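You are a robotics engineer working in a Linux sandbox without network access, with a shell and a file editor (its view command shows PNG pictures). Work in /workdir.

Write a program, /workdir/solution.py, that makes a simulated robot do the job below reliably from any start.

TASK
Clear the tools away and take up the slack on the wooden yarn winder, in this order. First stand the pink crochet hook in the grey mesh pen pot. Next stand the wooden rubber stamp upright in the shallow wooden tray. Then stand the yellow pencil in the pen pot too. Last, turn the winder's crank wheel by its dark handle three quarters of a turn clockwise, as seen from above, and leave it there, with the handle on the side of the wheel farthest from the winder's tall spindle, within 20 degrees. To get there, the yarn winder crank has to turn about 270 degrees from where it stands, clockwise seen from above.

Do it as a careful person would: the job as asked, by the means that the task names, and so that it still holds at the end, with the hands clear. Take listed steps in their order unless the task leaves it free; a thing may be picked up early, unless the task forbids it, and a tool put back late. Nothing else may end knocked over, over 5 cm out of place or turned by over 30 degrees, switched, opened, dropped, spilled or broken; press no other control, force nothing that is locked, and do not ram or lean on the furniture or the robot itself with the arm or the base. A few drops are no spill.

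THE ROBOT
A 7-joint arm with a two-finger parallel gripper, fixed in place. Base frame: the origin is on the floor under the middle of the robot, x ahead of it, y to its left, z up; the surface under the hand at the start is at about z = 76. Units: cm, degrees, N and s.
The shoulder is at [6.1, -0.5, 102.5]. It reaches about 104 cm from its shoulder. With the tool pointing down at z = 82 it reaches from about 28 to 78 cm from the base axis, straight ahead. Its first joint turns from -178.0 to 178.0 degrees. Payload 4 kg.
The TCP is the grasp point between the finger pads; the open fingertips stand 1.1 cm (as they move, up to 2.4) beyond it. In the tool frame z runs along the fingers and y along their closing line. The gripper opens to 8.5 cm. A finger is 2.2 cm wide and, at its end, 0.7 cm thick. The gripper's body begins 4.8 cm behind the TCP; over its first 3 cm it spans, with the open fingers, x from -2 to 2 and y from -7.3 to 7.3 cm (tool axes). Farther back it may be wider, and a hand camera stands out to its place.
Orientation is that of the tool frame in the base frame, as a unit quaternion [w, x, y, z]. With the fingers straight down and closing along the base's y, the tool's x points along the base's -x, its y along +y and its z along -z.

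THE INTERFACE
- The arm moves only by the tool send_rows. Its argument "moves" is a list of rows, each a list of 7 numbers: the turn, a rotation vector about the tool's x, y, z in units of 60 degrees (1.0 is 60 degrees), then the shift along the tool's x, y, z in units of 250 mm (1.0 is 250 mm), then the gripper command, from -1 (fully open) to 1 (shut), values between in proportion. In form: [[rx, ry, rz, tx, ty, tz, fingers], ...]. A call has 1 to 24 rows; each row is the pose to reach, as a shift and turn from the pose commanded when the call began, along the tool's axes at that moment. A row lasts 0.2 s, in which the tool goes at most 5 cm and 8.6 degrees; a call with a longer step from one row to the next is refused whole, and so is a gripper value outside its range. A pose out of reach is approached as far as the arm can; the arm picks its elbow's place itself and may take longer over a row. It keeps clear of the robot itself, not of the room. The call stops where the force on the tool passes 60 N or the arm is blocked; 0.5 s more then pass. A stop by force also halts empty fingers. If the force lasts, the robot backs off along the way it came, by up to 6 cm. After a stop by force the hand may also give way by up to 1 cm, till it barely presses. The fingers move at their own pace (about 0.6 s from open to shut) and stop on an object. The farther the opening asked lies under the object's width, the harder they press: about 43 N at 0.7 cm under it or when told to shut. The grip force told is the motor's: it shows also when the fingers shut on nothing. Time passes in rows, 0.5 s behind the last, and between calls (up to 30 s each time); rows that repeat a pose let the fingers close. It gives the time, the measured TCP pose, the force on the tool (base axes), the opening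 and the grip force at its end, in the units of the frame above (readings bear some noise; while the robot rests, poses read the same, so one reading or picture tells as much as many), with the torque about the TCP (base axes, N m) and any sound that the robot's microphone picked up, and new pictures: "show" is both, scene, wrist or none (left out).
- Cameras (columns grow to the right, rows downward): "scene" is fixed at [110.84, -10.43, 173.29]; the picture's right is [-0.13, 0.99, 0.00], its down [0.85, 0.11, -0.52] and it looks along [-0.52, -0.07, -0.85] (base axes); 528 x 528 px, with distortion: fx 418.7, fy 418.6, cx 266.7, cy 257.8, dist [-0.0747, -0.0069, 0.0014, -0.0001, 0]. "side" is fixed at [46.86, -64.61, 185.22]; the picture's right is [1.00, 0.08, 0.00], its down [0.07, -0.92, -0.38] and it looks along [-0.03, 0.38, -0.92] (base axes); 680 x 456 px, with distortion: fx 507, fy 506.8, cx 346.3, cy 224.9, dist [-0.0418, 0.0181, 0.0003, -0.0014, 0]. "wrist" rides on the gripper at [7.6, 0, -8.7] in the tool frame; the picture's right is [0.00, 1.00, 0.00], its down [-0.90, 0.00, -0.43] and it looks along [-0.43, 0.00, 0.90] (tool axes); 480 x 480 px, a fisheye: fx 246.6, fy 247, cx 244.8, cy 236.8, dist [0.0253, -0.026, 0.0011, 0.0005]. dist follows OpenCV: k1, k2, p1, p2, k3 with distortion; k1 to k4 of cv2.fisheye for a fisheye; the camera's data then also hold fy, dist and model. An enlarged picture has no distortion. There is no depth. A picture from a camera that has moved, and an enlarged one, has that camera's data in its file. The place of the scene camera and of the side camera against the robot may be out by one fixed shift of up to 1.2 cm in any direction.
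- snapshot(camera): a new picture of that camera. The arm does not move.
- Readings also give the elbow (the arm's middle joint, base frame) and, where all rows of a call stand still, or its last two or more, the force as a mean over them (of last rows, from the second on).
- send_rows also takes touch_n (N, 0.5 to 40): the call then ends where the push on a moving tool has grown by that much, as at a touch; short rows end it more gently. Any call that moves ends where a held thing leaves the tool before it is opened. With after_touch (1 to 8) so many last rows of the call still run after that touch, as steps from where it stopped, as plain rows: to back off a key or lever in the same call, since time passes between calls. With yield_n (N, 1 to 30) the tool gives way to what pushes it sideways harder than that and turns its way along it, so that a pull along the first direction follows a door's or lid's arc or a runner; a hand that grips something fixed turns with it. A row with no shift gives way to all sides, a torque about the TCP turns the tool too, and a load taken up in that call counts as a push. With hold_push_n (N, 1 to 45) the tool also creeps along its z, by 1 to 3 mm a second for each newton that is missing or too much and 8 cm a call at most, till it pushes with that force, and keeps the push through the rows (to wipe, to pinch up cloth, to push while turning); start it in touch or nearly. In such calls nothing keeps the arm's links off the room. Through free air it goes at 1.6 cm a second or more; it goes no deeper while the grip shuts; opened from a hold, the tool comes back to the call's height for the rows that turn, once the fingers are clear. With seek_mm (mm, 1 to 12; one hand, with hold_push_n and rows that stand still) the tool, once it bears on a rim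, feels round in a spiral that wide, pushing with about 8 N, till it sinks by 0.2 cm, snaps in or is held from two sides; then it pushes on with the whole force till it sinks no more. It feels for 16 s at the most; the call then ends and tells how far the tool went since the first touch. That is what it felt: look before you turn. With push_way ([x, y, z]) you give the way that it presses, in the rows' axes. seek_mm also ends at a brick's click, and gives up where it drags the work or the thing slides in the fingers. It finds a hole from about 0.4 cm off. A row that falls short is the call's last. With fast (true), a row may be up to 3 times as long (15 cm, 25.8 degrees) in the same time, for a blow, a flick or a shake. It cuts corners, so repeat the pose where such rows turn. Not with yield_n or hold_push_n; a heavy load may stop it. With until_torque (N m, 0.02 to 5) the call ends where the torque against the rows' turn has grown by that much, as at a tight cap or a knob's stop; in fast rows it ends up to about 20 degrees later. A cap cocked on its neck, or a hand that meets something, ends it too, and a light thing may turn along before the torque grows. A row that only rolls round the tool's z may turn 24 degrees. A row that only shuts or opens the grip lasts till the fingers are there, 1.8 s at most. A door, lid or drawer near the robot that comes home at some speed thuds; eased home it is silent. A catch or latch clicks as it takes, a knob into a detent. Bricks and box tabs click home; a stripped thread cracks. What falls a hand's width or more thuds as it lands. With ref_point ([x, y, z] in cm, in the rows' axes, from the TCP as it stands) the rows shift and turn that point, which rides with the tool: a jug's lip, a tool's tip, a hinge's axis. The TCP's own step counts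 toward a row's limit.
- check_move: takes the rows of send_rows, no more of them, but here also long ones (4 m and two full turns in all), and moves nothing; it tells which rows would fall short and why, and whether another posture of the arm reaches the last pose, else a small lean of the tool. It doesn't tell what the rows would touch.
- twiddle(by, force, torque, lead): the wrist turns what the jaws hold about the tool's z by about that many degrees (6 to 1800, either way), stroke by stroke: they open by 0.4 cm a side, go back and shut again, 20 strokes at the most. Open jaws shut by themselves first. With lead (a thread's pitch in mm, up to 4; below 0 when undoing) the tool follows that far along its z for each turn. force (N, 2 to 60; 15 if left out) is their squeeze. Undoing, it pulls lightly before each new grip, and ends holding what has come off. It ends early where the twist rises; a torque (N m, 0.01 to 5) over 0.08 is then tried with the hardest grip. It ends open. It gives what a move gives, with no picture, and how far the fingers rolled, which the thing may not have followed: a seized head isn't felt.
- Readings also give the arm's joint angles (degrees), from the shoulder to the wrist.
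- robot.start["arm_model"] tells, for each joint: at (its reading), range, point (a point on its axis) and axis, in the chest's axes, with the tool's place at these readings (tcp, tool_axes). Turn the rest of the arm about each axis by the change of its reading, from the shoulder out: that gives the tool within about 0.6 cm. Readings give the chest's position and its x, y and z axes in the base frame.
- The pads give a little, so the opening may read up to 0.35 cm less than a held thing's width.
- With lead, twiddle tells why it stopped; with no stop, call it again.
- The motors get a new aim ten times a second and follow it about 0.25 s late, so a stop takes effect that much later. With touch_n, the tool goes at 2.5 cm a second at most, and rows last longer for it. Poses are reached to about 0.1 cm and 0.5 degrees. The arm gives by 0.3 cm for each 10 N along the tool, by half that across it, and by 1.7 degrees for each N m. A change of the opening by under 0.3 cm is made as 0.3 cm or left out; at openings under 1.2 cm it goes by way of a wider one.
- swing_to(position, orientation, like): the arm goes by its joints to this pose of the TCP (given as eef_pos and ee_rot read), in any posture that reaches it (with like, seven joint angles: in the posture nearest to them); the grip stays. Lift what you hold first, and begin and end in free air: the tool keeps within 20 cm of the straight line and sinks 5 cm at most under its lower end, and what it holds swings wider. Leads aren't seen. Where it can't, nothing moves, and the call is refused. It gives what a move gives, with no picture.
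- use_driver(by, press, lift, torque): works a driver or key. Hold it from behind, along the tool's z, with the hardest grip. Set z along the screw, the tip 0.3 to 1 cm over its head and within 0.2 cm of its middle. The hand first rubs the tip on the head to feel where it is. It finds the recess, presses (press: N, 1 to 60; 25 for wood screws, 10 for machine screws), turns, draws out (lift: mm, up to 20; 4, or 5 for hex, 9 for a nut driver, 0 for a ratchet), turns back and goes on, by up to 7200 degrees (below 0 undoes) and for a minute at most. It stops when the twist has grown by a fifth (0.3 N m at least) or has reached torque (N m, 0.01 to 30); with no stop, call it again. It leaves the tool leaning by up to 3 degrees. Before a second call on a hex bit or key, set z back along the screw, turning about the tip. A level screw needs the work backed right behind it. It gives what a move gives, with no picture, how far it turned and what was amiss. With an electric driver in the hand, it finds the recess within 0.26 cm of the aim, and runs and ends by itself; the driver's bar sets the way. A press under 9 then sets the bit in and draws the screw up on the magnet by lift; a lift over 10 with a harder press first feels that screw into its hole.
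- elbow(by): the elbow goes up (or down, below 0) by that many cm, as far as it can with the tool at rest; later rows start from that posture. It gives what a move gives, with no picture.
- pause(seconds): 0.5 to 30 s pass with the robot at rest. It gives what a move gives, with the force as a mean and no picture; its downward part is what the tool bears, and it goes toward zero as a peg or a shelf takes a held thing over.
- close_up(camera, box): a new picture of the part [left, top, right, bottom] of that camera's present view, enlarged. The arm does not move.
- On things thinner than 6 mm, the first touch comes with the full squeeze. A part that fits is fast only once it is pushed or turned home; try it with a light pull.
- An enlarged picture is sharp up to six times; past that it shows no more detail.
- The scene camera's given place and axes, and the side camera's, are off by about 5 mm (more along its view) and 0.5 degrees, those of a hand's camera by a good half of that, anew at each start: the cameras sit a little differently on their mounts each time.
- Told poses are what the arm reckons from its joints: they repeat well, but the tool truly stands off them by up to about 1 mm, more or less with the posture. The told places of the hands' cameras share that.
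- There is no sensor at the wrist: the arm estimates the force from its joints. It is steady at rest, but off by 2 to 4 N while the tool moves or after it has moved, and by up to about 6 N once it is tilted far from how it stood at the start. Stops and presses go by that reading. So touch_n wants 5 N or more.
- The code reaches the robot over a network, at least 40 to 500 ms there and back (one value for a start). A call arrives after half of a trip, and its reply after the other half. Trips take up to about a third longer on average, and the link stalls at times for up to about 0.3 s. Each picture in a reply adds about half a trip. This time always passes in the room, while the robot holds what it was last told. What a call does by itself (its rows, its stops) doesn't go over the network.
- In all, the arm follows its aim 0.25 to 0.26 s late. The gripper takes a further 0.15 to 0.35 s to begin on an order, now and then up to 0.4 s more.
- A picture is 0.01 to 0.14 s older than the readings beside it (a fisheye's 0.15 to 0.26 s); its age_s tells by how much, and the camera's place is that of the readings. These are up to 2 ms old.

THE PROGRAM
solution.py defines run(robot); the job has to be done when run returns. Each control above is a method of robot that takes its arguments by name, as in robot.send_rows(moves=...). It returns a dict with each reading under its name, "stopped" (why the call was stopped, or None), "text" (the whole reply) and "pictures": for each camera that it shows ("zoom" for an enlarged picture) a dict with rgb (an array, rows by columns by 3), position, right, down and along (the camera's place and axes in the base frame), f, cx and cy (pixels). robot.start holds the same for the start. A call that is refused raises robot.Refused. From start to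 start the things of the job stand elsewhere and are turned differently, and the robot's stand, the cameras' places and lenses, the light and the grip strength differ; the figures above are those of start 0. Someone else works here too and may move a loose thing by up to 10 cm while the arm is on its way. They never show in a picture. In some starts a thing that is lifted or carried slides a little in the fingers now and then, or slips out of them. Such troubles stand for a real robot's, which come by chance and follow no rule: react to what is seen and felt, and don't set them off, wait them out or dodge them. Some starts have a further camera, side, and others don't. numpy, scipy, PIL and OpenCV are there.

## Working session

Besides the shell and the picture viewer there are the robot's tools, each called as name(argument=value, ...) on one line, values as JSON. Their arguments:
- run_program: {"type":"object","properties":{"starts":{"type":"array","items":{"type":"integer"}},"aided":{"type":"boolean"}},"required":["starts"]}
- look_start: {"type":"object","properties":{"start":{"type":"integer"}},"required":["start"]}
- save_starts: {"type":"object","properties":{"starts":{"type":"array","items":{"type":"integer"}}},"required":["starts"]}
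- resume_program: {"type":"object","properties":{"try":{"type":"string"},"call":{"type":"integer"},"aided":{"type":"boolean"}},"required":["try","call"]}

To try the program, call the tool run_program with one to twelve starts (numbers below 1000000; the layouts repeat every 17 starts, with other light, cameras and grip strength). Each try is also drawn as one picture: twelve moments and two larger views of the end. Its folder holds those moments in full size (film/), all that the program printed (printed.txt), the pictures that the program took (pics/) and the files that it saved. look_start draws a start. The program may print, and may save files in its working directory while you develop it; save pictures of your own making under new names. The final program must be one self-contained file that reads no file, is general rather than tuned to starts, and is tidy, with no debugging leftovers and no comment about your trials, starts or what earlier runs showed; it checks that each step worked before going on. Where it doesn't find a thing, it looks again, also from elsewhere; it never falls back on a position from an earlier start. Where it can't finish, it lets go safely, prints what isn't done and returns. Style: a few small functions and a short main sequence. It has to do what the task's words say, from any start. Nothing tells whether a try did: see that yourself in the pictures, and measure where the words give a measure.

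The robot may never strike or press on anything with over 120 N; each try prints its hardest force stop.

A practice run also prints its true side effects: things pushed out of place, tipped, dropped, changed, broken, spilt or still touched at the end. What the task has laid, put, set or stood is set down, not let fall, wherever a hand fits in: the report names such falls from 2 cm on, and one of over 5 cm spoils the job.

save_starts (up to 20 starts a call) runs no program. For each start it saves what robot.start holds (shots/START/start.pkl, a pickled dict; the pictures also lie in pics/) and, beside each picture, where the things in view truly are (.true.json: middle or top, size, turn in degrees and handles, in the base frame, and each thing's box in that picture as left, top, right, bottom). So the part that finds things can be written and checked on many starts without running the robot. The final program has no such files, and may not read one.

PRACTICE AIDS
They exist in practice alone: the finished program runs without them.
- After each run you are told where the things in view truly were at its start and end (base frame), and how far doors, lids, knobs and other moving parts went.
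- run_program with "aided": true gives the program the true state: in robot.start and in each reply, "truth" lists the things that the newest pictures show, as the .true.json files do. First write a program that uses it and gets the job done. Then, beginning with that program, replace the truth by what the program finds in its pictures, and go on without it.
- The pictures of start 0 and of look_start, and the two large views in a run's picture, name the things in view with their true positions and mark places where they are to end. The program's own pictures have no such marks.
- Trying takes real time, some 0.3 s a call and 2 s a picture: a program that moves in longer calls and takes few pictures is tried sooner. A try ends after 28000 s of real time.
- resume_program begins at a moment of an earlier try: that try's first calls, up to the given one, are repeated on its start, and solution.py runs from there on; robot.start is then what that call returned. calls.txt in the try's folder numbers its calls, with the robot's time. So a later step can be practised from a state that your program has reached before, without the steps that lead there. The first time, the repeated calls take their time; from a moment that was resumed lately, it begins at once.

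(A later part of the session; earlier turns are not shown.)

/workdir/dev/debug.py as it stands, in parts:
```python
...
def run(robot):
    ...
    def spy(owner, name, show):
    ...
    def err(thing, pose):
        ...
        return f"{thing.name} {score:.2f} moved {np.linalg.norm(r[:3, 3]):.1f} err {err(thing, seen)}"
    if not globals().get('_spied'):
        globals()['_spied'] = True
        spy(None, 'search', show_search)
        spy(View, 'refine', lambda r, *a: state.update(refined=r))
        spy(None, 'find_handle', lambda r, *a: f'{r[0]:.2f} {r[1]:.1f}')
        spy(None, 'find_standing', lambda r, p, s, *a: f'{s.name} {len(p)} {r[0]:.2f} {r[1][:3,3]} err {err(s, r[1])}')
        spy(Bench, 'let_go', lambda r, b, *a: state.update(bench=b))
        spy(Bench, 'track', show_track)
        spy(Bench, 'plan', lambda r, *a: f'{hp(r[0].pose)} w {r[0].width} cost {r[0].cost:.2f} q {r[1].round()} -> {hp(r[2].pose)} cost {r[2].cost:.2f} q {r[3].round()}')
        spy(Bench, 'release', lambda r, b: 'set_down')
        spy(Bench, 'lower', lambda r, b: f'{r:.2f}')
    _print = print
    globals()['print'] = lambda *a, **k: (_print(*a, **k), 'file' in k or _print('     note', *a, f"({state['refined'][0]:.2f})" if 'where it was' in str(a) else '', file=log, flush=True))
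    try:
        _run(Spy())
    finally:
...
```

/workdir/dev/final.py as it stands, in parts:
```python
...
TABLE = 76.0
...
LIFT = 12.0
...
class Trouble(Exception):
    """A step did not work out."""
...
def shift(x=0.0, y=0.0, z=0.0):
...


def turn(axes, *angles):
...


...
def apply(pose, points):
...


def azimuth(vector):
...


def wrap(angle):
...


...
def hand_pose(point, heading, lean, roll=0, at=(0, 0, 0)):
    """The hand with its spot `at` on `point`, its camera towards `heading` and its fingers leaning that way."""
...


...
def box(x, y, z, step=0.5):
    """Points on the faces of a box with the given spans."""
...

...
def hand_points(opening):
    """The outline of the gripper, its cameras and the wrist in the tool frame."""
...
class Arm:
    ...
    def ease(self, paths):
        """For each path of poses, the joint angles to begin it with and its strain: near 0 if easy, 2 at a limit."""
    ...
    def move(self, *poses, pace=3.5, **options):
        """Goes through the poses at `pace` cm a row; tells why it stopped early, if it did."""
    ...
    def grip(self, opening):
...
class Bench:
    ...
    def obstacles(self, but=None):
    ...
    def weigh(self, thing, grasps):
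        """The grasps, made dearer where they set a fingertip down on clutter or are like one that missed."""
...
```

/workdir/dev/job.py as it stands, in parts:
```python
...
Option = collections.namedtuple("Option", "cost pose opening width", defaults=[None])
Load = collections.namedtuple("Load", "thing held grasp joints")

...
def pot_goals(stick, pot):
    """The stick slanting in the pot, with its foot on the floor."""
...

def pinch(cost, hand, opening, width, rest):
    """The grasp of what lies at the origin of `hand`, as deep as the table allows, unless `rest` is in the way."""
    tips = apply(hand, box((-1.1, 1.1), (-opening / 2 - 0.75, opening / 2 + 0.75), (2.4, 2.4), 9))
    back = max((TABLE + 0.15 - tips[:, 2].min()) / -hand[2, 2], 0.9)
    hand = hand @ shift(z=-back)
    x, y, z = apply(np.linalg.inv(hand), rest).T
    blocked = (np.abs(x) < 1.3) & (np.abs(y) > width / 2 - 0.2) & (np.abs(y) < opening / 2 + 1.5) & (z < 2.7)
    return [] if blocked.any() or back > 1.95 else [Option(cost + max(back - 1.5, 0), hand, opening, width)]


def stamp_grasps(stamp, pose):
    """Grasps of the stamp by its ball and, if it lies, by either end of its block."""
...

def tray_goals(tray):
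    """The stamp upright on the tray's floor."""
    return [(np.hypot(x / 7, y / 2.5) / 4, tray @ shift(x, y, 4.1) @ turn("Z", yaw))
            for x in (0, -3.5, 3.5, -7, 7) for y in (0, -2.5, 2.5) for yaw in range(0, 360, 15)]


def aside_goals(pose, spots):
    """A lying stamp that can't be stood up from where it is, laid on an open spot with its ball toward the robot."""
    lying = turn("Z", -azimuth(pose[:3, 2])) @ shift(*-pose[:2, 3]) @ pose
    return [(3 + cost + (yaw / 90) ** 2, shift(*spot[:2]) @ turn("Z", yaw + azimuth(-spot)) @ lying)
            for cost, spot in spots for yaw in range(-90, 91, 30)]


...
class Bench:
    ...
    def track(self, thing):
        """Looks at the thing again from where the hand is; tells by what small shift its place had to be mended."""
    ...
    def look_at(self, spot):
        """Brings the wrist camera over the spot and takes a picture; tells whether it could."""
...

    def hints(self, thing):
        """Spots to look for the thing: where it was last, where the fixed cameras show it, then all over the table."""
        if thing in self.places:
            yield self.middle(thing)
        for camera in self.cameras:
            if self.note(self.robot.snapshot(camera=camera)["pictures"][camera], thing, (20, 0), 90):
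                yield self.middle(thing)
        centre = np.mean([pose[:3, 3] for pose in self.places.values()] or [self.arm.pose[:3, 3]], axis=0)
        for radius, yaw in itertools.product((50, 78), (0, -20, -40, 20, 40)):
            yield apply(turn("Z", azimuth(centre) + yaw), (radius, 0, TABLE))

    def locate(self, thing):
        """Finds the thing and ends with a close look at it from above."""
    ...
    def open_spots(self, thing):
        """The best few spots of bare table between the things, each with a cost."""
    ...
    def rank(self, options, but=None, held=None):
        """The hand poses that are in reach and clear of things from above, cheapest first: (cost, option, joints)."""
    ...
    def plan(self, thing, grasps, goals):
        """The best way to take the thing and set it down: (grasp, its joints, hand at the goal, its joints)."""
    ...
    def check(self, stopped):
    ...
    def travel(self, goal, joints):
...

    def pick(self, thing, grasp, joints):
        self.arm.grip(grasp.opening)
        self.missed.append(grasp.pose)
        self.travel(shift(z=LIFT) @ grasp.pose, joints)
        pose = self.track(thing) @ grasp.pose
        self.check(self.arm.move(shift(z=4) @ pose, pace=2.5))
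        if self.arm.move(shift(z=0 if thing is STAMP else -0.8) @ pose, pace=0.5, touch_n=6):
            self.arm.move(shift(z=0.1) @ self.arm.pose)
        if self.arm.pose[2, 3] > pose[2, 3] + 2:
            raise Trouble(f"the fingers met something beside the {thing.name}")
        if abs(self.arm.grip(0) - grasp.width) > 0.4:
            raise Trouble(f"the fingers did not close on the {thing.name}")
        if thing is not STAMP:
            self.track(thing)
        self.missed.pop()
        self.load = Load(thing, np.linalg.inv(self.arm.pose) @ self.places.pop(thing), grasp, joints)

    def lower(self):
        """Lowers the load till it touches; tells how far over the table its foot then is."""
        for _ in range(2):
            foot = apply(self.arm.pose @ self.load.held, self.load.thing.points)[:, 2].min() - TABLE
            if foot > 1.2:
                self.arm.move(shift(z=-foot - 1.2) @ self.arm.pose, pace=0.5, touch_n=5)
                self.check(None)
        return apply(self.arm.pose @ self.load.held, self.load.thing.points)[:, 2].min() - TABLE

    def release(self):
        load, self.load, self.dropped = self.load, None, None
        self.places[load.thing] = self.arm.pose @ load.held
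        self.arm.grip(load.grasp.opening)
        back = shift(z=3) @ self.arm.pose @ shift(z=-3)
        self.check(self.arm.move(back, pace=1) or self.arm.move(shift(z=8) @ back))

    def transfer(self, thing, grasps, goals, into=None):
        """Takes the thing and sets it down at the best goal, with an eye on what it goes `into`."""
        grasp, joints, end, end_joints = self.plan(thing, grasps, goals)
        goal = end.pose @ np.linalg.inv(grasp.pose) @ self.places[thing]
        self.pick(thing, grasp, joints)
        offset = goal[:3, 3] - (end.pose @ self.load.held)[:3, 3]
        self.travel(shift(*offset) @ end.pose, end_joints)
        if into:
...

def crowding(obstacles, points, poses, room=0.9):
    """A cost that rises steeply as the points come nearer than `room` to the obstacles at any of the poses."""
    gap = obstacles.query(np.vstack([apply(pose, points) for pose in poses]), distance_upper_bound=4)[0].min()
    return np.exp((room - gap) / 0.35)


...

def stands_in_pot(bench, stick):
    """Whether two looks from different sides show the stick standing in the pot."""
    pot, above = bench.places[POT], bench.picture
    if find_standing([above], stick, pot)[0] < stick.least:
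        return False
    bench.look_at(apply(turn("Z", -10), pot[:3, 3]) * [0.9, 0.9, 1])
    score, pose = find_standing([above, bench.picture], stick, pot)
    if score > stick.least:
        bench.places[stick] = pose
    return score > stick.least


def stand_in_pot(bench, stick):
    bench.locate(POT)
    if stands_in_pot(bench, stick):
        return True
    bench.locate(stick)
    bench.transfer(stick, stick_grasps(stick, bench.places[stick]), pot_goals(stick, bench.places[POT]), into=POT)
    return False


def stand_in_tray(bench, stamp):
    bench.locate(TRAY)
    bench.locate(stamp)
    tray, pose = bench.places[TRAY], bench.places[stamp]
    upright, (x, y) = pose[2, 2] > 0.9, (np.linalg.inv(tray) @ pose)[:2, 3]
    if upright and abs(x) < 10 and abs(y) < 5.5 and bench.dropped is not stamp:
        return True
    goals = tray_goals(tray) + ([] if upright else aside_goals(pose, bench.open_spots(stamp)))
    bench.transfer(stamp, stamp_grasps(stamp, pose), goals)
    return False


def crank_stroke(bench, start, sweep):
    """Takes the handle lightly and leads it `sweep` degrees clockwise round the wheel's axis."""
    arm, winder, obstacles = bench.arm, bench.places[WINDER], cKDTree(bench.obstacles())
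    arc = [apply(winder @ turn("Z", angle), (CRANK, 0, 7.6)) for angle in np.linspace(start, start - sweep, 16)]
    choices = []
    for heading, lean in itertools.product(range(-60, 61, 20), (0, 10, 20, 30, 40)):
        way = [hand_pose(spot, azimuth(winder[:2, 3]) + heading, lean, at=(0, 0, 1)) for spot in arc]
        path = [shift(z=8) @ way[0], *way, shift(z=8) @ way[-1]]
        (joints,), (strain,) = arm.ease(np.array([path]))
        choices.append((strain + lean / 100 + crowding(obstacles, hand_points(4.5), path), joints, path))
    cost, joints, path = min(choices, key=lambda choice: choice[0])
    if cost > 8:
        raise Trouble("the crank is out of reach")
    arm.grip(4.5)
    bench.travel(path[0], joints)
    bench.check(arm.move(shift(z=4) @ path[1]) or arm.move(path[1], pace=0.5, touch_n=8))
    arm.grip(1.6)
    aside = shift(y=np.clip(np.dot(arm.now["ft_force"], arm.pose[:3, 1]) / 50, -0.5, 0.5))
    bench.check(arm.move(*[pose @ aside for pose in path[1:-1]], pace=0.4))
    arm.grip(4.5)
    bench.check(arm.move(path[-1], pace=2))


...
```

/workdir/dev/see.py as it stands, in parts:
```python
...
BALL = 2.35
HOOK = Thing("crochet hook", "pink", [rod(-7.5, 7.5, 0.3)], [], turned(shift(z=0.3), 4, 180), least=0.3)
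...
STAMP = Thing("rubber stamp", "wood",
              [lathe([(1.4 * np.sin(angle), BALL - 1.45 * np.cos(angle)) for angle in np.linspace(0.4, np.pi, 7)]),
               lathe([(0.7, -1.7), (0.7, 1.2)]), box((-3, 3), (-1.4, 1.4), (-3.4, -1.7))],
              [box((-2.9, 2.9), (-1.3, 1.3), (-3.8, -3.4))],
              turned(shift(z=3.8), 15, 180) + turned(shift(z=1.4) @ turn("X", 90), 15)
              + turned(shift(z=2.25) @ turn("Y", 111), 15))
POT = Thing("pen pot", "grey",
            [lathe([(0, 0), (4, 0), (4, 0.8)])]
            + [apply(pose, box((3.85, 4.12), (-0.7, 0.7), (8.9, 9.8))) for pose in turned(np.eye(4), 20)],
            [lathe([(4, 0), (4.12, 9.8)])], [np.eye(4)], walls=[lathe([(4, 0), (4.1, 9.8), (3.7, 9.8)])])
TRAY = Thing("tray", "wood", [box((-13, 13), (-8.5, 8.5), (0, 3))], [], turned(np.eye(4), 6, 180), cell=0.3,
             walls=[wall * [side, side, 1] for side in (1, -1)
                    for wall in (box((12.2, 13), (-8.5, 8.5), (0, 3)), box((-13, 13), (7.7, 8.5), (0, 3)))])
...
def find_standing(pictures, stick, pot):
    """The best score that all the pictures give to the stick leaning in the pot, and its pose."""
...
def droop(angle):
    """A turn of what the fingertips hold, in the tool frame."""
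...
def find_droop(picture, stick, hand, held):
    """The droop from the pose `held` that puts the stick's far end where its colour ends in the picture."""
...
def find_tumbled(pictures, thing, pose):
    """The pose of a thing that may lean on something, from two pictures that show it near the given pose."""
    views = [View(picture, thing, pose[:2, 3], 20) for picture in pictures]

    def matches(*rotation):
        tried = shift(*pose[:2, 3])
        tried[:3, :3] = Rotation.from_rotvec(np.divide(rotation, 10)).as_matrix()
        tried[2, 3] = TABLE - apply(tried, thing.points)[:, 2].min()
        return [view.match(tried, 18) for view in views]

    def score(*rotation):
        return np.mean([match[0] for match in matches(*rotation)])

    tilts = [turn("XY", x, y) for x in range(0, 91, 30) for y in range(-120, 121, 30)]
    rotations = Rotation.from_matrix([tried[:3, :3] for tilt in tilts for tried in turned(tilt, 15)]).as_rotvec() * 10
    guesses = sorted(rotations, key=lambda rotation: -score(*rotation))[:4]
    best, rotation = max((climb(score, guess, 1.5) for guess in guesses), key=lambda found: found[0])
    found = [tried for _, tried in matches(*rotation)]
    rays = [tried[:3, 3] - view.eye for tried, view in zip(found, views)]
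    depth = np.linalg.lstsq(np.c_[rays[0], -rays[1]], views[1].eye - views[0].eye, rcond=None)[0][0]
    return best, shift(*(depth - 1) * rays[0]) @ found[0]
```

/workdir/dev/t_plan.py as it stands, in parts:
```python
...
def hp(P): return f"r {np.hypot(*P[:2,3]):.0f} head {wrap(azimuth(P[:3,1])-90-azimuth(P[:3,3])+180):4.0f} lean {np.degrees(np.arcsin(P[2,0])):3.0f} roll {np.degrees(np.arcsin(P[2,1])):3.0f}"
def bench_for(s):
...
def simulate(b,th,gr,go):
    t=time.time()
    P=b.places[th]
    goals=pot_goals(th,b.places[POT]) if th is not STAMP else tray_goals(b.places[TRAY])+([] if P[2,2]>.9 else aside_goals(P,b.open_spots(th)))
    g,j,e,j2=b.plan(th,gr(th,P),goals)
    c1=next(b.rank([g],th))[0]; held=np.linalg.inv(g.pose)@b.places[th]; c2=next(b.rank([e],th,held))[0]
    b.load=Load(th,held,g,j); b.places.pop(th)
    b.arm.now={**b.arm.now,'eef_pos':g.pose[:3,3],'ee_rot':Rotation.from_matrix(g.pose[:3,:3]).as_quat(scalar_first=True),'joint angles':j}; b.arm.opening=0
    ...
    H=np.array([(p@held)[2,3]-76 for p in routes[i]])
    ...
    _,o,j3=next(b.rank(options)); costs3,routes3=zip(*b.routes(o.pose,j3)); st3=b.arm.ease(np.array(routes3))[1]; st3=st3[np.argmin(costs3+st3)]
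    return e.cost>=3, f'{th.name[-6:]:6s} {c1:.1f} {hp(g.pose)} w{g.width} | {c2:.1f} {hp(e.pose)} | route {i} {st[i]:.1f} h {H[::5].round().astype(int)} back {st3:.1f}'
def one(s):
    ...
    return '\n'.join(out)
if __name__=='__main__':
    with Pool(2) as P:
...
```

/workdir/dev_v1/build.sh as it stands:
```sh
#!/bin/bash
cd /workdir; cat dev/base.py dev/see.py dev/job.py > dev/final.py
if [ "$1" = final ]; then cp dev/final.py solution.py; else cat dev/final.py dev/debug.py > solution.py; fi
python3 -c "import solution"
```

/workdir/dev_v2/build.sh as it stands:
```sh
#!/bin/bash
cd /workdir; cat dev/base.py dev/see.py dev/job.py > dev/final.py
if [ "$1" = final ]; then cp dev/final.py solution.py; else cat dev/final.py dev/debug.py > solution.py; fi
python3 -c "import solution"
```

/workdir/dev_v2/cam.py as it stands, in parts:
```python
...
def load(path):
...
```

```bash
cd /workdir; python3 - <<'EOF'
def rep(a,b):
    global s
    assert s.count(a)==1,(s.count(a),a)
    s=s.replace(a,b)
def between(a,b,new):
    global s
    i=s.index(a); j=s.index(b,i) if b else len(s); s=s[:i]+new+s[j:]
p='dev/see.py'; s=open(p).read()
rep("    return best, shift(*(depth - 1) * rays[0]) @ found[0]","    return best, shift(*(min(depth, 1) - 1) * rays[0]) @ found[0]")
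rep('"""The pose of a thing that may lean on something, from two pictures that show it near the given pose."""','"""The best score and pose for a thing that may lean or lie on something, from two pictures taken side by side."""')
open(p,'w').write(s)

p='dev/job.py'; s=open(p).read()
rep('Load = collections.namedtuple("Load", "thing held grasp joints")','Load = collections.namedtuple("Load", "thing held opening home joints picture")')
between('    def pick(','def crowding(','''    def pick(self, thing, grasp, joints):
        self.arm.grip(grasp.opening)
        self.travel(shift(z=LIFT) @ grasp.pose, joints)
        pose = self.track(thing) @ grasp.pose
        self.check(self.arm.move(shift(z=4) @ pose, pace=2.5))
        if self.arm.move(shift(z=0 if thing is STAMP else -0.8) @ pose, pace=0.5, touch_n=6):
            self.arm.move(shift(z=0.1) @ self.arm.pose)
        if self.arm.pose[2, 3] > pose[2, 3] + 2:
            raise Trouble(f"the fingers met something beside the {thing.name}")
        if abs(self.arm.grip(0) - grasp.width) > 0.4:
            raise Trouble(f"the fingers did not close on the {thing.name}")
        if thing is not STAMP:
            self.track(thing)
        home = self.places.pop(thing)
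        self.load = Load(thing, np.linalg.inv(self.arm.pose) @ home, grasp.opening, home, joints, self.picture)

    def sense_droop(self):
        """Notes how far the held stick has turned in the fingers, by the last picture and the one from its pick-up."""
        stick, held, _, home, _, first = self.load
        hand, last = home @ np.linalg.inv(held), {**first, "rgb": self.picture["rgb"]}
        return droop(find_droop(last, stick, hand, held) - find_droop(first, stick, hand, held)) @ held

    def thread(self, goal):
        """Leads the foot of the held stick in through the pot's mouth, and sees that it is in."""
        hover = shift(z=11.2) @ self.track(POT) @ goal
        held = self.sense_droop()
        self.check(self.arm.move(hover @ np.linalg.inv(held)))
        self.check(self.arm.move(shift(z=-4) @ self.arm.pose, pace=0.5, touch_n=8))
        self.track(POT)
        held = self.sense_droop()
        foot = min(apply(self.arm.pose @ held, self.load.thing.points), key=lambda point: point[2])
        if np.hypot(*(foot - self.places[POT][:3, 3])[:2]) > 3.9:
            raise Trouble(f"the {self.load.thing.name} missed the pen pot")
        self.load = self.load._replace(held=held)

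    def lower(self):
        """Lowers the load till it touches; tells how far over the table its foot then is."""
        def height():
            return apply(self.arm.pose @ self.load.held, self.load.thing.points)[:, 2].min() - TABLE

        for _ in range(2):
            if height() > 1.2:
                self.arm.move(shift(z=-height() - 0.3) @ self.arm.pose, pace=0.5, touch_n=5)
                self.check(None)
        return height()

    def release(self):
        load, self.load, self.dropped = self.load, None, None
        self.places[load.thing] = self.arm.pose @ load.held
        self.arm.grip(load.opening)
        back = shift(z=3) @ self.arm.pose @ shift(z=-3)
        self.check(self.arm.move(back, pace=1) or self.arm.move(shift(z=8) @ back))

    def transfer(self, thing, grasps, goals):
        """Takes the thing and sets it down at the best of the goals."""
        grasp, joints, end, end_joints = self.plan(thing, grasps, goals)
        goal = end.pose @ np.linalg.inv(grasp.pose) @ self.places[thing]
        self.missed.append(grasp.pose)
        self.pick(thing, grasp, joints)
        self.travel(goal @ np.linalg.inv(self.load.held), end_joints)
        if thing is not STAMP:
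            self.thread(goal)
        if self.lower() > 2.2:
            raise Trouble(f"the {thing.name} met something on its way down")
        self.release()
        self.missed.pop()

    def let_go(self):
        """Puts back what the hand holds, opens the fingers and lifts them clear."""
        if self.load:
            with contextlib.suppress(Trouble):
                self.travel(self.load.home @ np.linalg.inv(self.load.held), self.load.joints)
        if self.load:
            self.lower()
            self.release()
        if self.arm.opening < 2:
            self.arm.grip(self.arm.now["grip_width"] + 2.5)
        if self.arm.pose[2, 3] < TABLE + LIFT:
            self.arm.move(shift(z=LIFT) @ self.arm.pose, pace=2)


''')
rep("pot_goals(stick, bench.places[POT]), into=POT)","pot_goals(stick, bench.places[POT]))")
rep('''    def hints(self''','''    def look_twice(self, spot):
        """The last picture, and a new one of the spot from farther to the side and nearer the robot."""
        first = self.picture
        self.look_at(apply(turn("Z", -10), spot) * [0.9, 0.9, 1])
        return [first, self.picture]

    def hints(self''')
between('def stands_in_pot(','def stand_in_pot(','''def stands_in_pot(bench, stick):
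    """Whether two looks from different sides show the stick standing in the pot."""
    pot = bench.places[POT]
    if find_standing([bench.picture], stick, pot)[0] < stick.least:
        return False
    score, pose = find_standing(bench.look_twice(pot[:3, 3]), stick, pot)
    if score > stick.least:
        bench.places[stick] = pose
    return score > stick.least


''')
between('def stand_in_tray(','def crank_stroke(','''def stand_in_tray(bench, stamp):
    bench.locate(TRAY)
    bench.locate(stamp)
    tray, pose = bench.places[TRAY], bench.places[stamp]
    goals, (x, y) = tray_goals(tray), (np.linalg.inv(tray) @ pose)[:2, 3]
    if pose[2, 2] < 0.9 or bench.dropped is stamp:
        pose = bench.places[stamp] = find_tumbled(bench.look_twice(pose[:3, 3]), stamp, pose)[1]
        goals += aside_goals(pose, bench.open_spots(stamp))
    elif abs(x) < 10 and abs(y) < 5.5:
        return True
    bench.transfer(stamp, stamp_grasps(stamp, pose), goals)
    return False


''')
open(p,'w').write(s)
p='dev/debug.py'; s=open(p).read()
rep("        spy(Bench, 'track'","        spy(None, 'find_droop', lambda r, *a: f'{r}')\n        spy(None, 'find_tumbled', lambda r, *a: f'{r[0]:.2f} {r[1][:3,3]} yaw {azimuth(r[1][:3,0]):.0f} z {r[1][:3,2]} err {err(STAMP, r[1])}')\n        spy(Bench, 'track'")
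open(p,'w').write(s)
p='dev/t_plan.py'; s=open(p).read()
rep("Load(th,held,g,j)","Load(th,held,g.opening,P,j,None)")
open(p,'w').write(s)
EOF
dev/build.sh; cat > dev/t_drop.py <<'EOF'
# random resting poses of a dropped stamp in and around the tray: is there a plan?
import sys; sys.path.insert(0,'dev')
from t_plan import *
def case(k):
    rng=np.random.default_rng(k); s=int(rng.integers(17)); b,T=bench_for(s); tray=b.places[TRAY]
    b.places[HOOK]=b.places[POT]@shift(-1,0,6.5)@turn('Y',55)
    walls=cKDTree(apply(tray,TRAY.points)); kind=['flat','end','lean','lean out','up'][k%5]
    while True:
        if kind.startswith('lean'):
            side=rng.choice([0,90,180,270]); half=13 if side%180==0 else 8.5; sgn=1 if kind=='lean' else -1
            P=tray@turn('Z',side)@shift(half-.4-sgn*1.0,rng.uniform(-4,4),3.2)@turn('Z',90*sgn+rng.uniform(-15,15))@turn('X',62); break
        rest={'flat':shift(z=1.4)@turn('X',90),'end':shift(z=2.25)@turn('Y',111),'up':shift(z=3.8)}[kind]
        P=tray@shift(rng.uniform(-16,16),rng.uniform(-12,12),.2)@turn('Z',rng.uniform(0,360))@rest
        if walls.query(apply(P,STAMP.points))[0].min()>.3: break
    b.places[STAMP]=P; loc=(np.linalg.inv(tray)@P)[:2,3]
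    out=f'{k} s{s} {kind} {loc.round(0)} r{np.hypot(*P[:2,3]):.0f} ball {wrap(azimuth(P[:3,2])-azimuth(P[:3,3])):.0f}:'
    for i in range(3):
        try:
            again,line=simulate(b,STAMP,stamp_grasps,None)
        except Trouble as e: return out+' FAIL'
        out+=' ['+re.sub(r' +',' ',line[7:line.index('| route')])+']'
        if not again: return out
        Q=b.places[STAMP]
        if kind.startswith('lean'): b.places[STAMP]=shift(*Q[:2,3],77.4)@turn('Z',azimuth(Q[:3,2])+90)@turn('X',90)
    return out+' LOOP'
import re
if __name__=='__main__':
    with Pool(2) as P:
        for l in P.imap(case,eval(sys.argv[1])): print(l,flush=True)
EOF
OMP_NUM_THREADS=1 timeout 560 python3 dev/t_drop.py "range(30)" | sed 's/roll //g; s/head //g; s/lean \([-0-9]\)/\1/g' | cut -c1-150
```

```text
0 s14 flat [7. 1.] r94 ball -130: [2.8 r 92 -133 -45 0 w2.8 | 0.1 r 86 -47 45 -5 ]
1 s8 end [-6. -2.] r72 ball -49: [0.7 r 73 -62 0 0 w2.8 | 4.2 r 71 -163 0 0 ] [0.3 r 70 -131 -45 0 w2.8 | 0.3 r 76 -57 62 17 ]
2 s14 lean [2. 7.] r90 ball 78: [7.1 r 90 -121 -45 -11 w2.8 | 3.7 r 60 -79 -45 -11 ] [0.4 r 59 -53 30 0 w2.8 | 0.1 r 86 -121 -59 -9 ]
3 s13 lean out [14. -2.] r78 ball 89: [6.7 r 78 60 0 15 w2.8 | 0.1 r 83 44 52 -15 ]
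4 s12 up [ 0. 11.] r88 ball -62: [0.4 r 88 28 45 0 w2.8 | 0.1 r 77 57 45 0 ]
5 s11 flat [-3. -0.] r75 ball -6: [0.6 r 77 -21 15 0 w2.8 | 3.9 r 67 135 15 0 ] [0.3 r 66 138 -30 0 w2.8 | 0.1 r 72 67 58 -10 ]
6 s7 end [-5. -3.] r94 ball -149: [7.8 r 91 -133 -45 0 w2.8 | 0.3 r 91 -39 63 14 ]
7 s16 lean [-12.  -3.] r77 ball 99: [7.1 r 76 71 -0 15 w2.8 | 0.1 r 80 43 52 -15 ]
8 s12 lean out [-4.  9.] r87 ball 163: [8.5 r 84 142 -30 13 w2.8 | 0.1 r 77 29 26 -12 ]
9 s7 up [-7.  2.] r88 ball -24: [0.4 r 87 -44 45 0 w2.8 | 0.1 r 91 -28 45 -0 ]
10 s13 flat [-8. -3.] r84 ball 29: FAIL
11 s2 end [-0.  2.] r93 ball -145: [7.0 r 90 -155 -45 0 w2.8 | 0.2 r 91 -48 64 -11 ]
12 s10 lean [-4.  7.] r93 ball -63: [9.7 r 93 144 -45 11 w2.8 | 6.2 r 61 87 -45 11 ] [1.3 r 60 64 30 0 w2.8 | 0.1 r 85 138 -60 -1 ]
13 s15 lean out [ 3. -9.] r89 ball 164: [7.4 r 86 -174 -45 -11 w2.8 | 0.1 r 79 54 11 15 ]
14 s2 up [5. 1.] r88 ball 14: [0.3 r 87 -36 45 0 w2.8 | 0.1 r 91 -27 45 0 ]
15 s15 flat [-5. -1.] r78 ball -31: [1.2 r 77 56 15 0 w2.1 | 4.4 r 75 -60 15 0 ] [0.7 r 69 -150 -30 0 w2.8 | 0.1 r 79 -57 60 -1 ]
16 s9 end [ 6. 11.] r72 ball 156: FAIL
17 s12 lean [-3. -7.] r70 ball 169: [4.0 r 68 12 -0 15 w2.8 | 0.1 r 76 150 -54 -13 ]
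18 s15 lean out [-2.  9.] r70 ball -35: [7.4 r 72 166 -0 0 w2.8 | 0.1 r 79 133 -56 -17 ]
19 s10 up [ 1. -5.] r82 ball -62: [0.5 r 82 -42 45 0 w2.8 | 0.1 r 85 35 45 0 ]
20 s15 flat [ 10. -12.] r94 ball 90: FAIL
21 s5 end [-5. -1.] r75 ball -127: [1.7 r 74 58 0 0 w2.8 | 4.1 r 55 4 0 0 ] [0.0 r 55 7 -0 0 w2.8 | 3.8 r 52 7 0 0 ] [0.3 r 52 -19 0 0 w2.8 | 4.5 r 55
22 s13 lean [2. 7.] r89 ball -29: [7.1 r 90 -3 45 -11 w2.8 | 5.5 r 85 -64 45 -11 ] [0.9 r 83 -2 15 0 w2.1 | 5.2 r 81 -33 15 0 ] [0.4 r 80 -136 -30 0 w
23 s0 lean out [-14.  -1.] r99 ball 153: [9.5 r 97 -12 45 0 w2.8 | 0.2 r 82 -131 -16 -13 ]
24 s6 up [-3.  2.] r82 ball 33: [0.2 r 82 -37 30 0 w2.8 | 0.1 r 84 -26 30 0 ]
25 s8 flat [-3. -3.] r75 ball -27: [1.0 r 73 60 15 0 w2.1 | 4.0 r 64 -88 15 0 ] [1.1 r 58 171 -15 14 w2.8 | 0.3 r 76 -65 70 -9 ]
26 s14 end [ 0. -4.] r86 ball -28: [9.3 r 87 142 -15 14 w2.8 | 3.4 r 59 -11 -15 14 ] [0.0 r 58 9 0 0 w2.8 | 3.1 r 58 9 -0 0 ] [0.0 r 58 9 0 0 w2.8 | 3
27 s0 lean [-12.   1.] r97 ball -26: [8.6 r 98 -9 45 -11 w2.8 | 5.9 r 59 -103 45 -11 ] [0.4 r 58 -132 -30 0 w2.8 | 0.1 r 85 -63 57 -14 ]
28 s11 lean out [ 3. -9.] r66 ball -67: [4.2 r 67 136 0 15 w2.8 | 0.1 r 72 119 -56 -11 ]
29 s15 up [0. 0.] r79 ball -64: [0.2 r 79 47 30 0 w2.8 | 0.1 r 79 41 30 0 ]
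```

```bash
cd /workdir; python3 - <<'EOF'
def rep(a,b):
    global s
    assert s.count(a)==1,(s.count(a),a)
    s=s.replace(a,b)
def between(a,b,new):
    global s
    i=s.index(a); j=s.index(b,i) if b else len(s); s=s[:i]+new+s[j:]
p='dev/job.py'; s=open(p).read()
between('def pinch(','def tray_goals(','''def pinches(cost, hand, width, room, rest):
    """A deep and a shallow grasp of what lies at the origin of `hand`, if neither the table nor `rest` is in the way."""
    side = width / 2 + room + 0.75
    tips = apply(hand, box((-1.1, 1.1), (-side, side), (2.4, 2.4), 20))
    deepest = max((TABLE + 0.15 - tips[:, 2].min()) / -hand[2, 2], 0.9)
    x, y, z = np.abs(apply(np.linalg.inv(hand), rest)).T[:2].tolist() + [apply(np.linalg.inv(hand), rest)[:, 2]]
    for back, extra in ((deepest, max(deepest - 1.5, 0)), (deepest + 0.7, 1)):
        swept = (np.array(x) < 1.3) & (np.array(y) > width / 2 - 0.2) & (np.array(y) < side + 0.75) & (z + back < 2.7)
        if back < 1.95 and not swept.any():
            yield Option(cost + extra, hand @ shift(z=-back), width + 2 * room, width)


def stamp_grasps(stamp, pose):
    """Grasps of the stamp by its ball and, if it doesn't stand, by its block."""
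    points, heights, ball = apply(pose, stamp.points), stamp.points[:, 2], apply(pose, (0, 0, BALL))
    leans, rolls, room = (range(0, 61, 15), (0,), 1.1) if pose[2, 2] > 0.9 else (range(-60, 61, 15), (0, 15, -15), 0.8)
    for heading, lean, roll in itertools.product(range(0, 360, 10), leans, rolls):
        hand = hand_pose(ball, heading, lean, roll)
        yield from pinches(abs(lean) / 200 + abs(roll) / 50, hand, 2.8, room, points[heights < 0.8])
    holds = [(shift(end) @ turn("X", 90), 2.1) for end in (2.2, -2.2)] + [(shift(end), 2.8) for end in (2.2, -2.2)]
    for (hold, width), angle, flip in itertools.product(holds + [(turn("Z", 90), 6.0)], range(0, 360, 15), (0, 180)):
        hand = pose @ shift(z=-2.75) @ hold @ turn("YZ", angle, flip)
        if pose[2, 2] < 0.9 and hand[2, 2] < -0.45:
            yield from pinches(0.5, hand, width, 0.85, points[heights > -1.5])


''')
between("    x, y, z = np.abs(apply","        if back < 1.95",'''    x, y, z = apply(np.linalg.inv(hand), rest).T
    for back, extra in ((deepest, max(deepest - 1.5, 0)), (deepest + 0.7, 1)):
        swept = (np.abs(x) < 1.3) & (np.abs(y) > width / 2 - 0.2) & (np.abs(y) < side + 0.75) & (z + back < 2.7)
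''')
rep("(3 + cost + (yaw / 90) ** 2, shift","(3 + cost + abs(abs(yaw) - 30) / 60, shift")
open(p,'w').write(s)
p='dev/t_plan.py'; s=open(p).read()
rep("c1=next(b.rank([g],th))[0]","c1=next(b.rank([g],th))[0]; c0=g.cost")
rep("{c1:.1f} {hp(g.pose)}","{c0:.1f}/{c1:.1f} {hp(g.pose)}")
open(p,'w').write(s)
EOF
dev/build.sh; OMP_NUM_THREADS=1 timeout 575 python3 dev/t_drop.py "[k for k in range(30) if k%5<4]" | sed 's/roll //g; s/head //g; s/lean \([-0-9]\)/\1/g' | cut -c1-190
```

```text
0 s14 flat [7. 1.] r94 ball -130: [0.7/2.8 r 92 -133 -45 0 w2.8 | 0.1 r 86 -47 45 -5 ]
1 s8 end [-6. -2.] r72 ball -49: [0.5/0.6 r 70 -50 9 0 w2.8 | 4.1 r 63 -151 9 0 ] [0.2/0.4 r 58 -132 -45 0 w2.8 | 0.2 r 76 -56 62 15 ]
2 s14 lean [2. 7.] r90 ball 78: [1.4/5.6 r 90 -128 -30 -13 w2.8 | 3.2 r 60 -55 -30 -13 ] [0.2/0.4 r 59 135 -30 0 w2.8 | 0.1 r 86 -63 57 -14 ]
3 s13 lean out [14. -2.] r78 ball 89: [1.4/4.5 r 77 56 15 14 w2.8 | 0.4 r 83 58 62 -19 ]
5 s11 flat [-3. -0.] r75 ball -6: [0.4/0.6 r 77 -21 15 0 w2.8 | 3.7 r 67 135 15 0 ] [0.1/0.3 r 66 138 -30 0 w2.8 | 0.1 r 72 67 58 -10 ]
6 s7 end [-5. -3.] r94 ball -149: [0.5/1.3 r 95 30 51 0 w2.8 | 4.8 r 82 -30 51 0 ] [0.3/0.5 r 79 -30 45 0 w2.8 | 0.4 r 91 147 -66 -1 ]
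7 s16 lean [-12.  -3.] r77 ball 99: [1.4/4.4 r 76 68 15 14 w2.8 | 0.6 r 80 -65 62 -18 ]
8 s12 lean out [-4.  9.] r87 ball 163: [1.4/3.7 r 84 131 -30 13 w2.8 | 0.1 r 76 8 21 -20 ]
10 s13 flat [-8. -3.] r84 ball 29: FAIL
11 s2 end [-0.  2.] r93 ball -145: [0.5/0.8 r 93 35 51 0 w2.8 | 4.6 r 79 30 51 -0 ] [0.4/0.6 r 75 -138 -45 0 w2.8 | 0.2 r 91 50 64 10 ]
12 s10 lean [-4.  7.] r93 ball -63: [1.5/5.5 r 93 144 -45 11 w2.8 | 6.2 r 56 87 -45 11 ] [0.2/0.4 r 56 59 30 0 w2.8 | 0.1 r 85 138 -60 3 ]
13 s15 lean out [ 3. -9.] r89 ball 164: [1.1/3.8 r 86 157 -30 0 w2.8 | 0.1 r 79 31 32 -6 ]
15 s15 flat [-5. -1.] r78 ball -31: [0.9/1.4 r 77 56 15 0 w2.1 | 4.2 r 75 -60 15 0 ] [0.5/0.7 r 69 -160 -30 0 w2.8 | 0.1 r 78 -57 58 -11 ]
16 s9 end [ 6. 11.] r72 ball 156: [0.5/1.7 r 74 156 -6 -0 w2.8 | 3.6 r 54 151 -6 -0 ] [0.2/0.6 r 50 132 -45 0 w2.8 | 0.3 r 81 57 62 -15 ]
17 s12 lean [-3. -7.] r70 ball 169: [1.4/3.2 r 68 18 15 14 w2.8 | 0.1 r 76 153 -36 -18 ]
18 s15 lean out [-2.  9.] r70 ball -35: [0.5/0.9 r 68 144 2 -0 w6.0 | 4.2 r 74 29 2 -0 ] [0.8/0.9 r 69 40 30 0 w2.8 | 0.1 r 78 138 -59 -9 ]
20 s15 flat [ 10. -12.] r94 ball 90: FAIL
21 s5 end [-5. -1.] r75 ball -127: [0.5/0.6 r 76 52 21 0 w2.8 | 4.2 r 59 29 21 -0 ] [0.2/1.0 r 55 -131 -45 0 w2.8 | 0.4 r 83 65 62 16 ]
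22 s13 lean [2. 7.] r89 ball -29: [1.5/6.8 r 90 -3 45 -11 w2.8 | 5.5 r 85 -64 45 -11 ] [0.5/1.1 r 83 -2 15 0 w2.1 | 5.2 r 81 -33 15 0 ] [0.3/0.4 r 80 -136 -30 0 w2.8 | 0.2 r 82 -65 56 -18 ]
23 s0 lean out [-14.  -1.] r99 ball 153: [1.2/4.9 r 96 -12 45 0 w2.8 | 0.2 r 82 -131 -16 -13 ]
25 s8 flat [-3. -3.] r75 ball -27: [1.0/1.0 r 73 -120 -15 -0 w2.1 | 4.2 r 63 63 -15 -0 ] [0.0/0.1 r 59 -15 0 0 w2.8 | 4.0 r 59 48 -0 0 ] [0.1/0.3 r 59 48 30 0 w2.8 | 0.2 r 77 115 -56 -16 ]
26 s14 end [ 0. -4.] r86 ball -28: [0.5/0.8 r 84 -29 24 0 w2.8 | 3.8 r 62 -122 24 0 ] [0.2/0.3 r 59 -118 -45 0 w2.8 | 0.2 r 86 -47 66 -1 ]
27 s0 lean [-12.   1.] r97 ball -26: [1.5/3.9 r 93 153 -43 -0 w6.0 | 6.8 r 60 87 -43 -0 ] [0.3/1.0 r 60 79 30 0 w2.8 | 0.3 r 85 -137 -57 14 ]
28 s11 lean out [ 3. -9.] r66 ball -67: [1.3/2.1 r 67 146 0 15 w2.8 | 0.1 r 71 140 -49 -19 ]
```

```bash
cd /workdir; cat > dev/t2.py <<'EOF'
import sys; sys.path.insert(0,'dev')
import t_drop; from t_drop import *
def sim(b,th,gr,go):
    P=b.places[th]; G=list(b.weigh(th,gr(th,P))); print(len(G),'grasps; spots',[(round(c,1),s[:2].round()) for c,s in b.open_spots(th)])
    for c,g,j in itertools.islice(b.rank(G,th),3):
        held=np.linalg.inv(g.pose)@P; print(round(c,1),g.cost,hp(g.pose),g.width)
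        ends=[Option(e,goal@np.linalg.inv(held),g.opening) for e,goal in aside_goals(P,b.open_spots(th))]
        print('  ends',[(round(c,1),hp(e.pose)) for c,e,_ in itertools.islice(b.rank(ends,th,held),1)])
    paths=np.array([[shift(z=h)@o.pose for h in (12,0)] for o in G]); st=b.arm.ease(paths)[1]
    ob=cKDTree(b.obstacles(th))
    L=sorted((crowding(ob,hand_points(o.opening),[o.pose]),s,hp(o.pose),o.width,apply(o.pose,hand_points(o.opening))[:,2].min()) for o,s in zip(G,st) if s<8)
    print(len(L),L[:3])
    raise Trouble()
t_drop.simulate=sim
for k in (10,20): print(case(k))
EOF
OMP_NUM_THREADS=1 python3 dev/t2.py | sed 's/np.float64//g' | cut -c1-400
```

```text
182 grasps; spots [((1.2), array([68., 46.])), ((1.9), array([71., 34.])), ((2.0), array([72., 34.])), ((2.2), array([50., 35.]))]
16 [((7.382278878457332), (0.23804304582398295), 'r 85 head   26 lean  45 roll   0', 2.8, (76.15)), ((7.637800563562681), (0.16965737099729547), 'r 85 head   26 lean  30 roll   0', 2.8, (76.15)), ((7.637800563562681), (0.358753569497239), 'r 85 head -154 lean -30 roll   0', 2.8, (76.15))]
10 s13 flat [-8. -3.] r84 ball 29: FAIL
186 grasps; spots [((1.0), array([54., 47.])), ((1.1), array([56., 54.])), ((1.3), array([63., 61.])), ((1.3), array([61., 54.]))]
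0 []
20 s15 flat [ 10. -12.] r94 ball 90: FAIL
```

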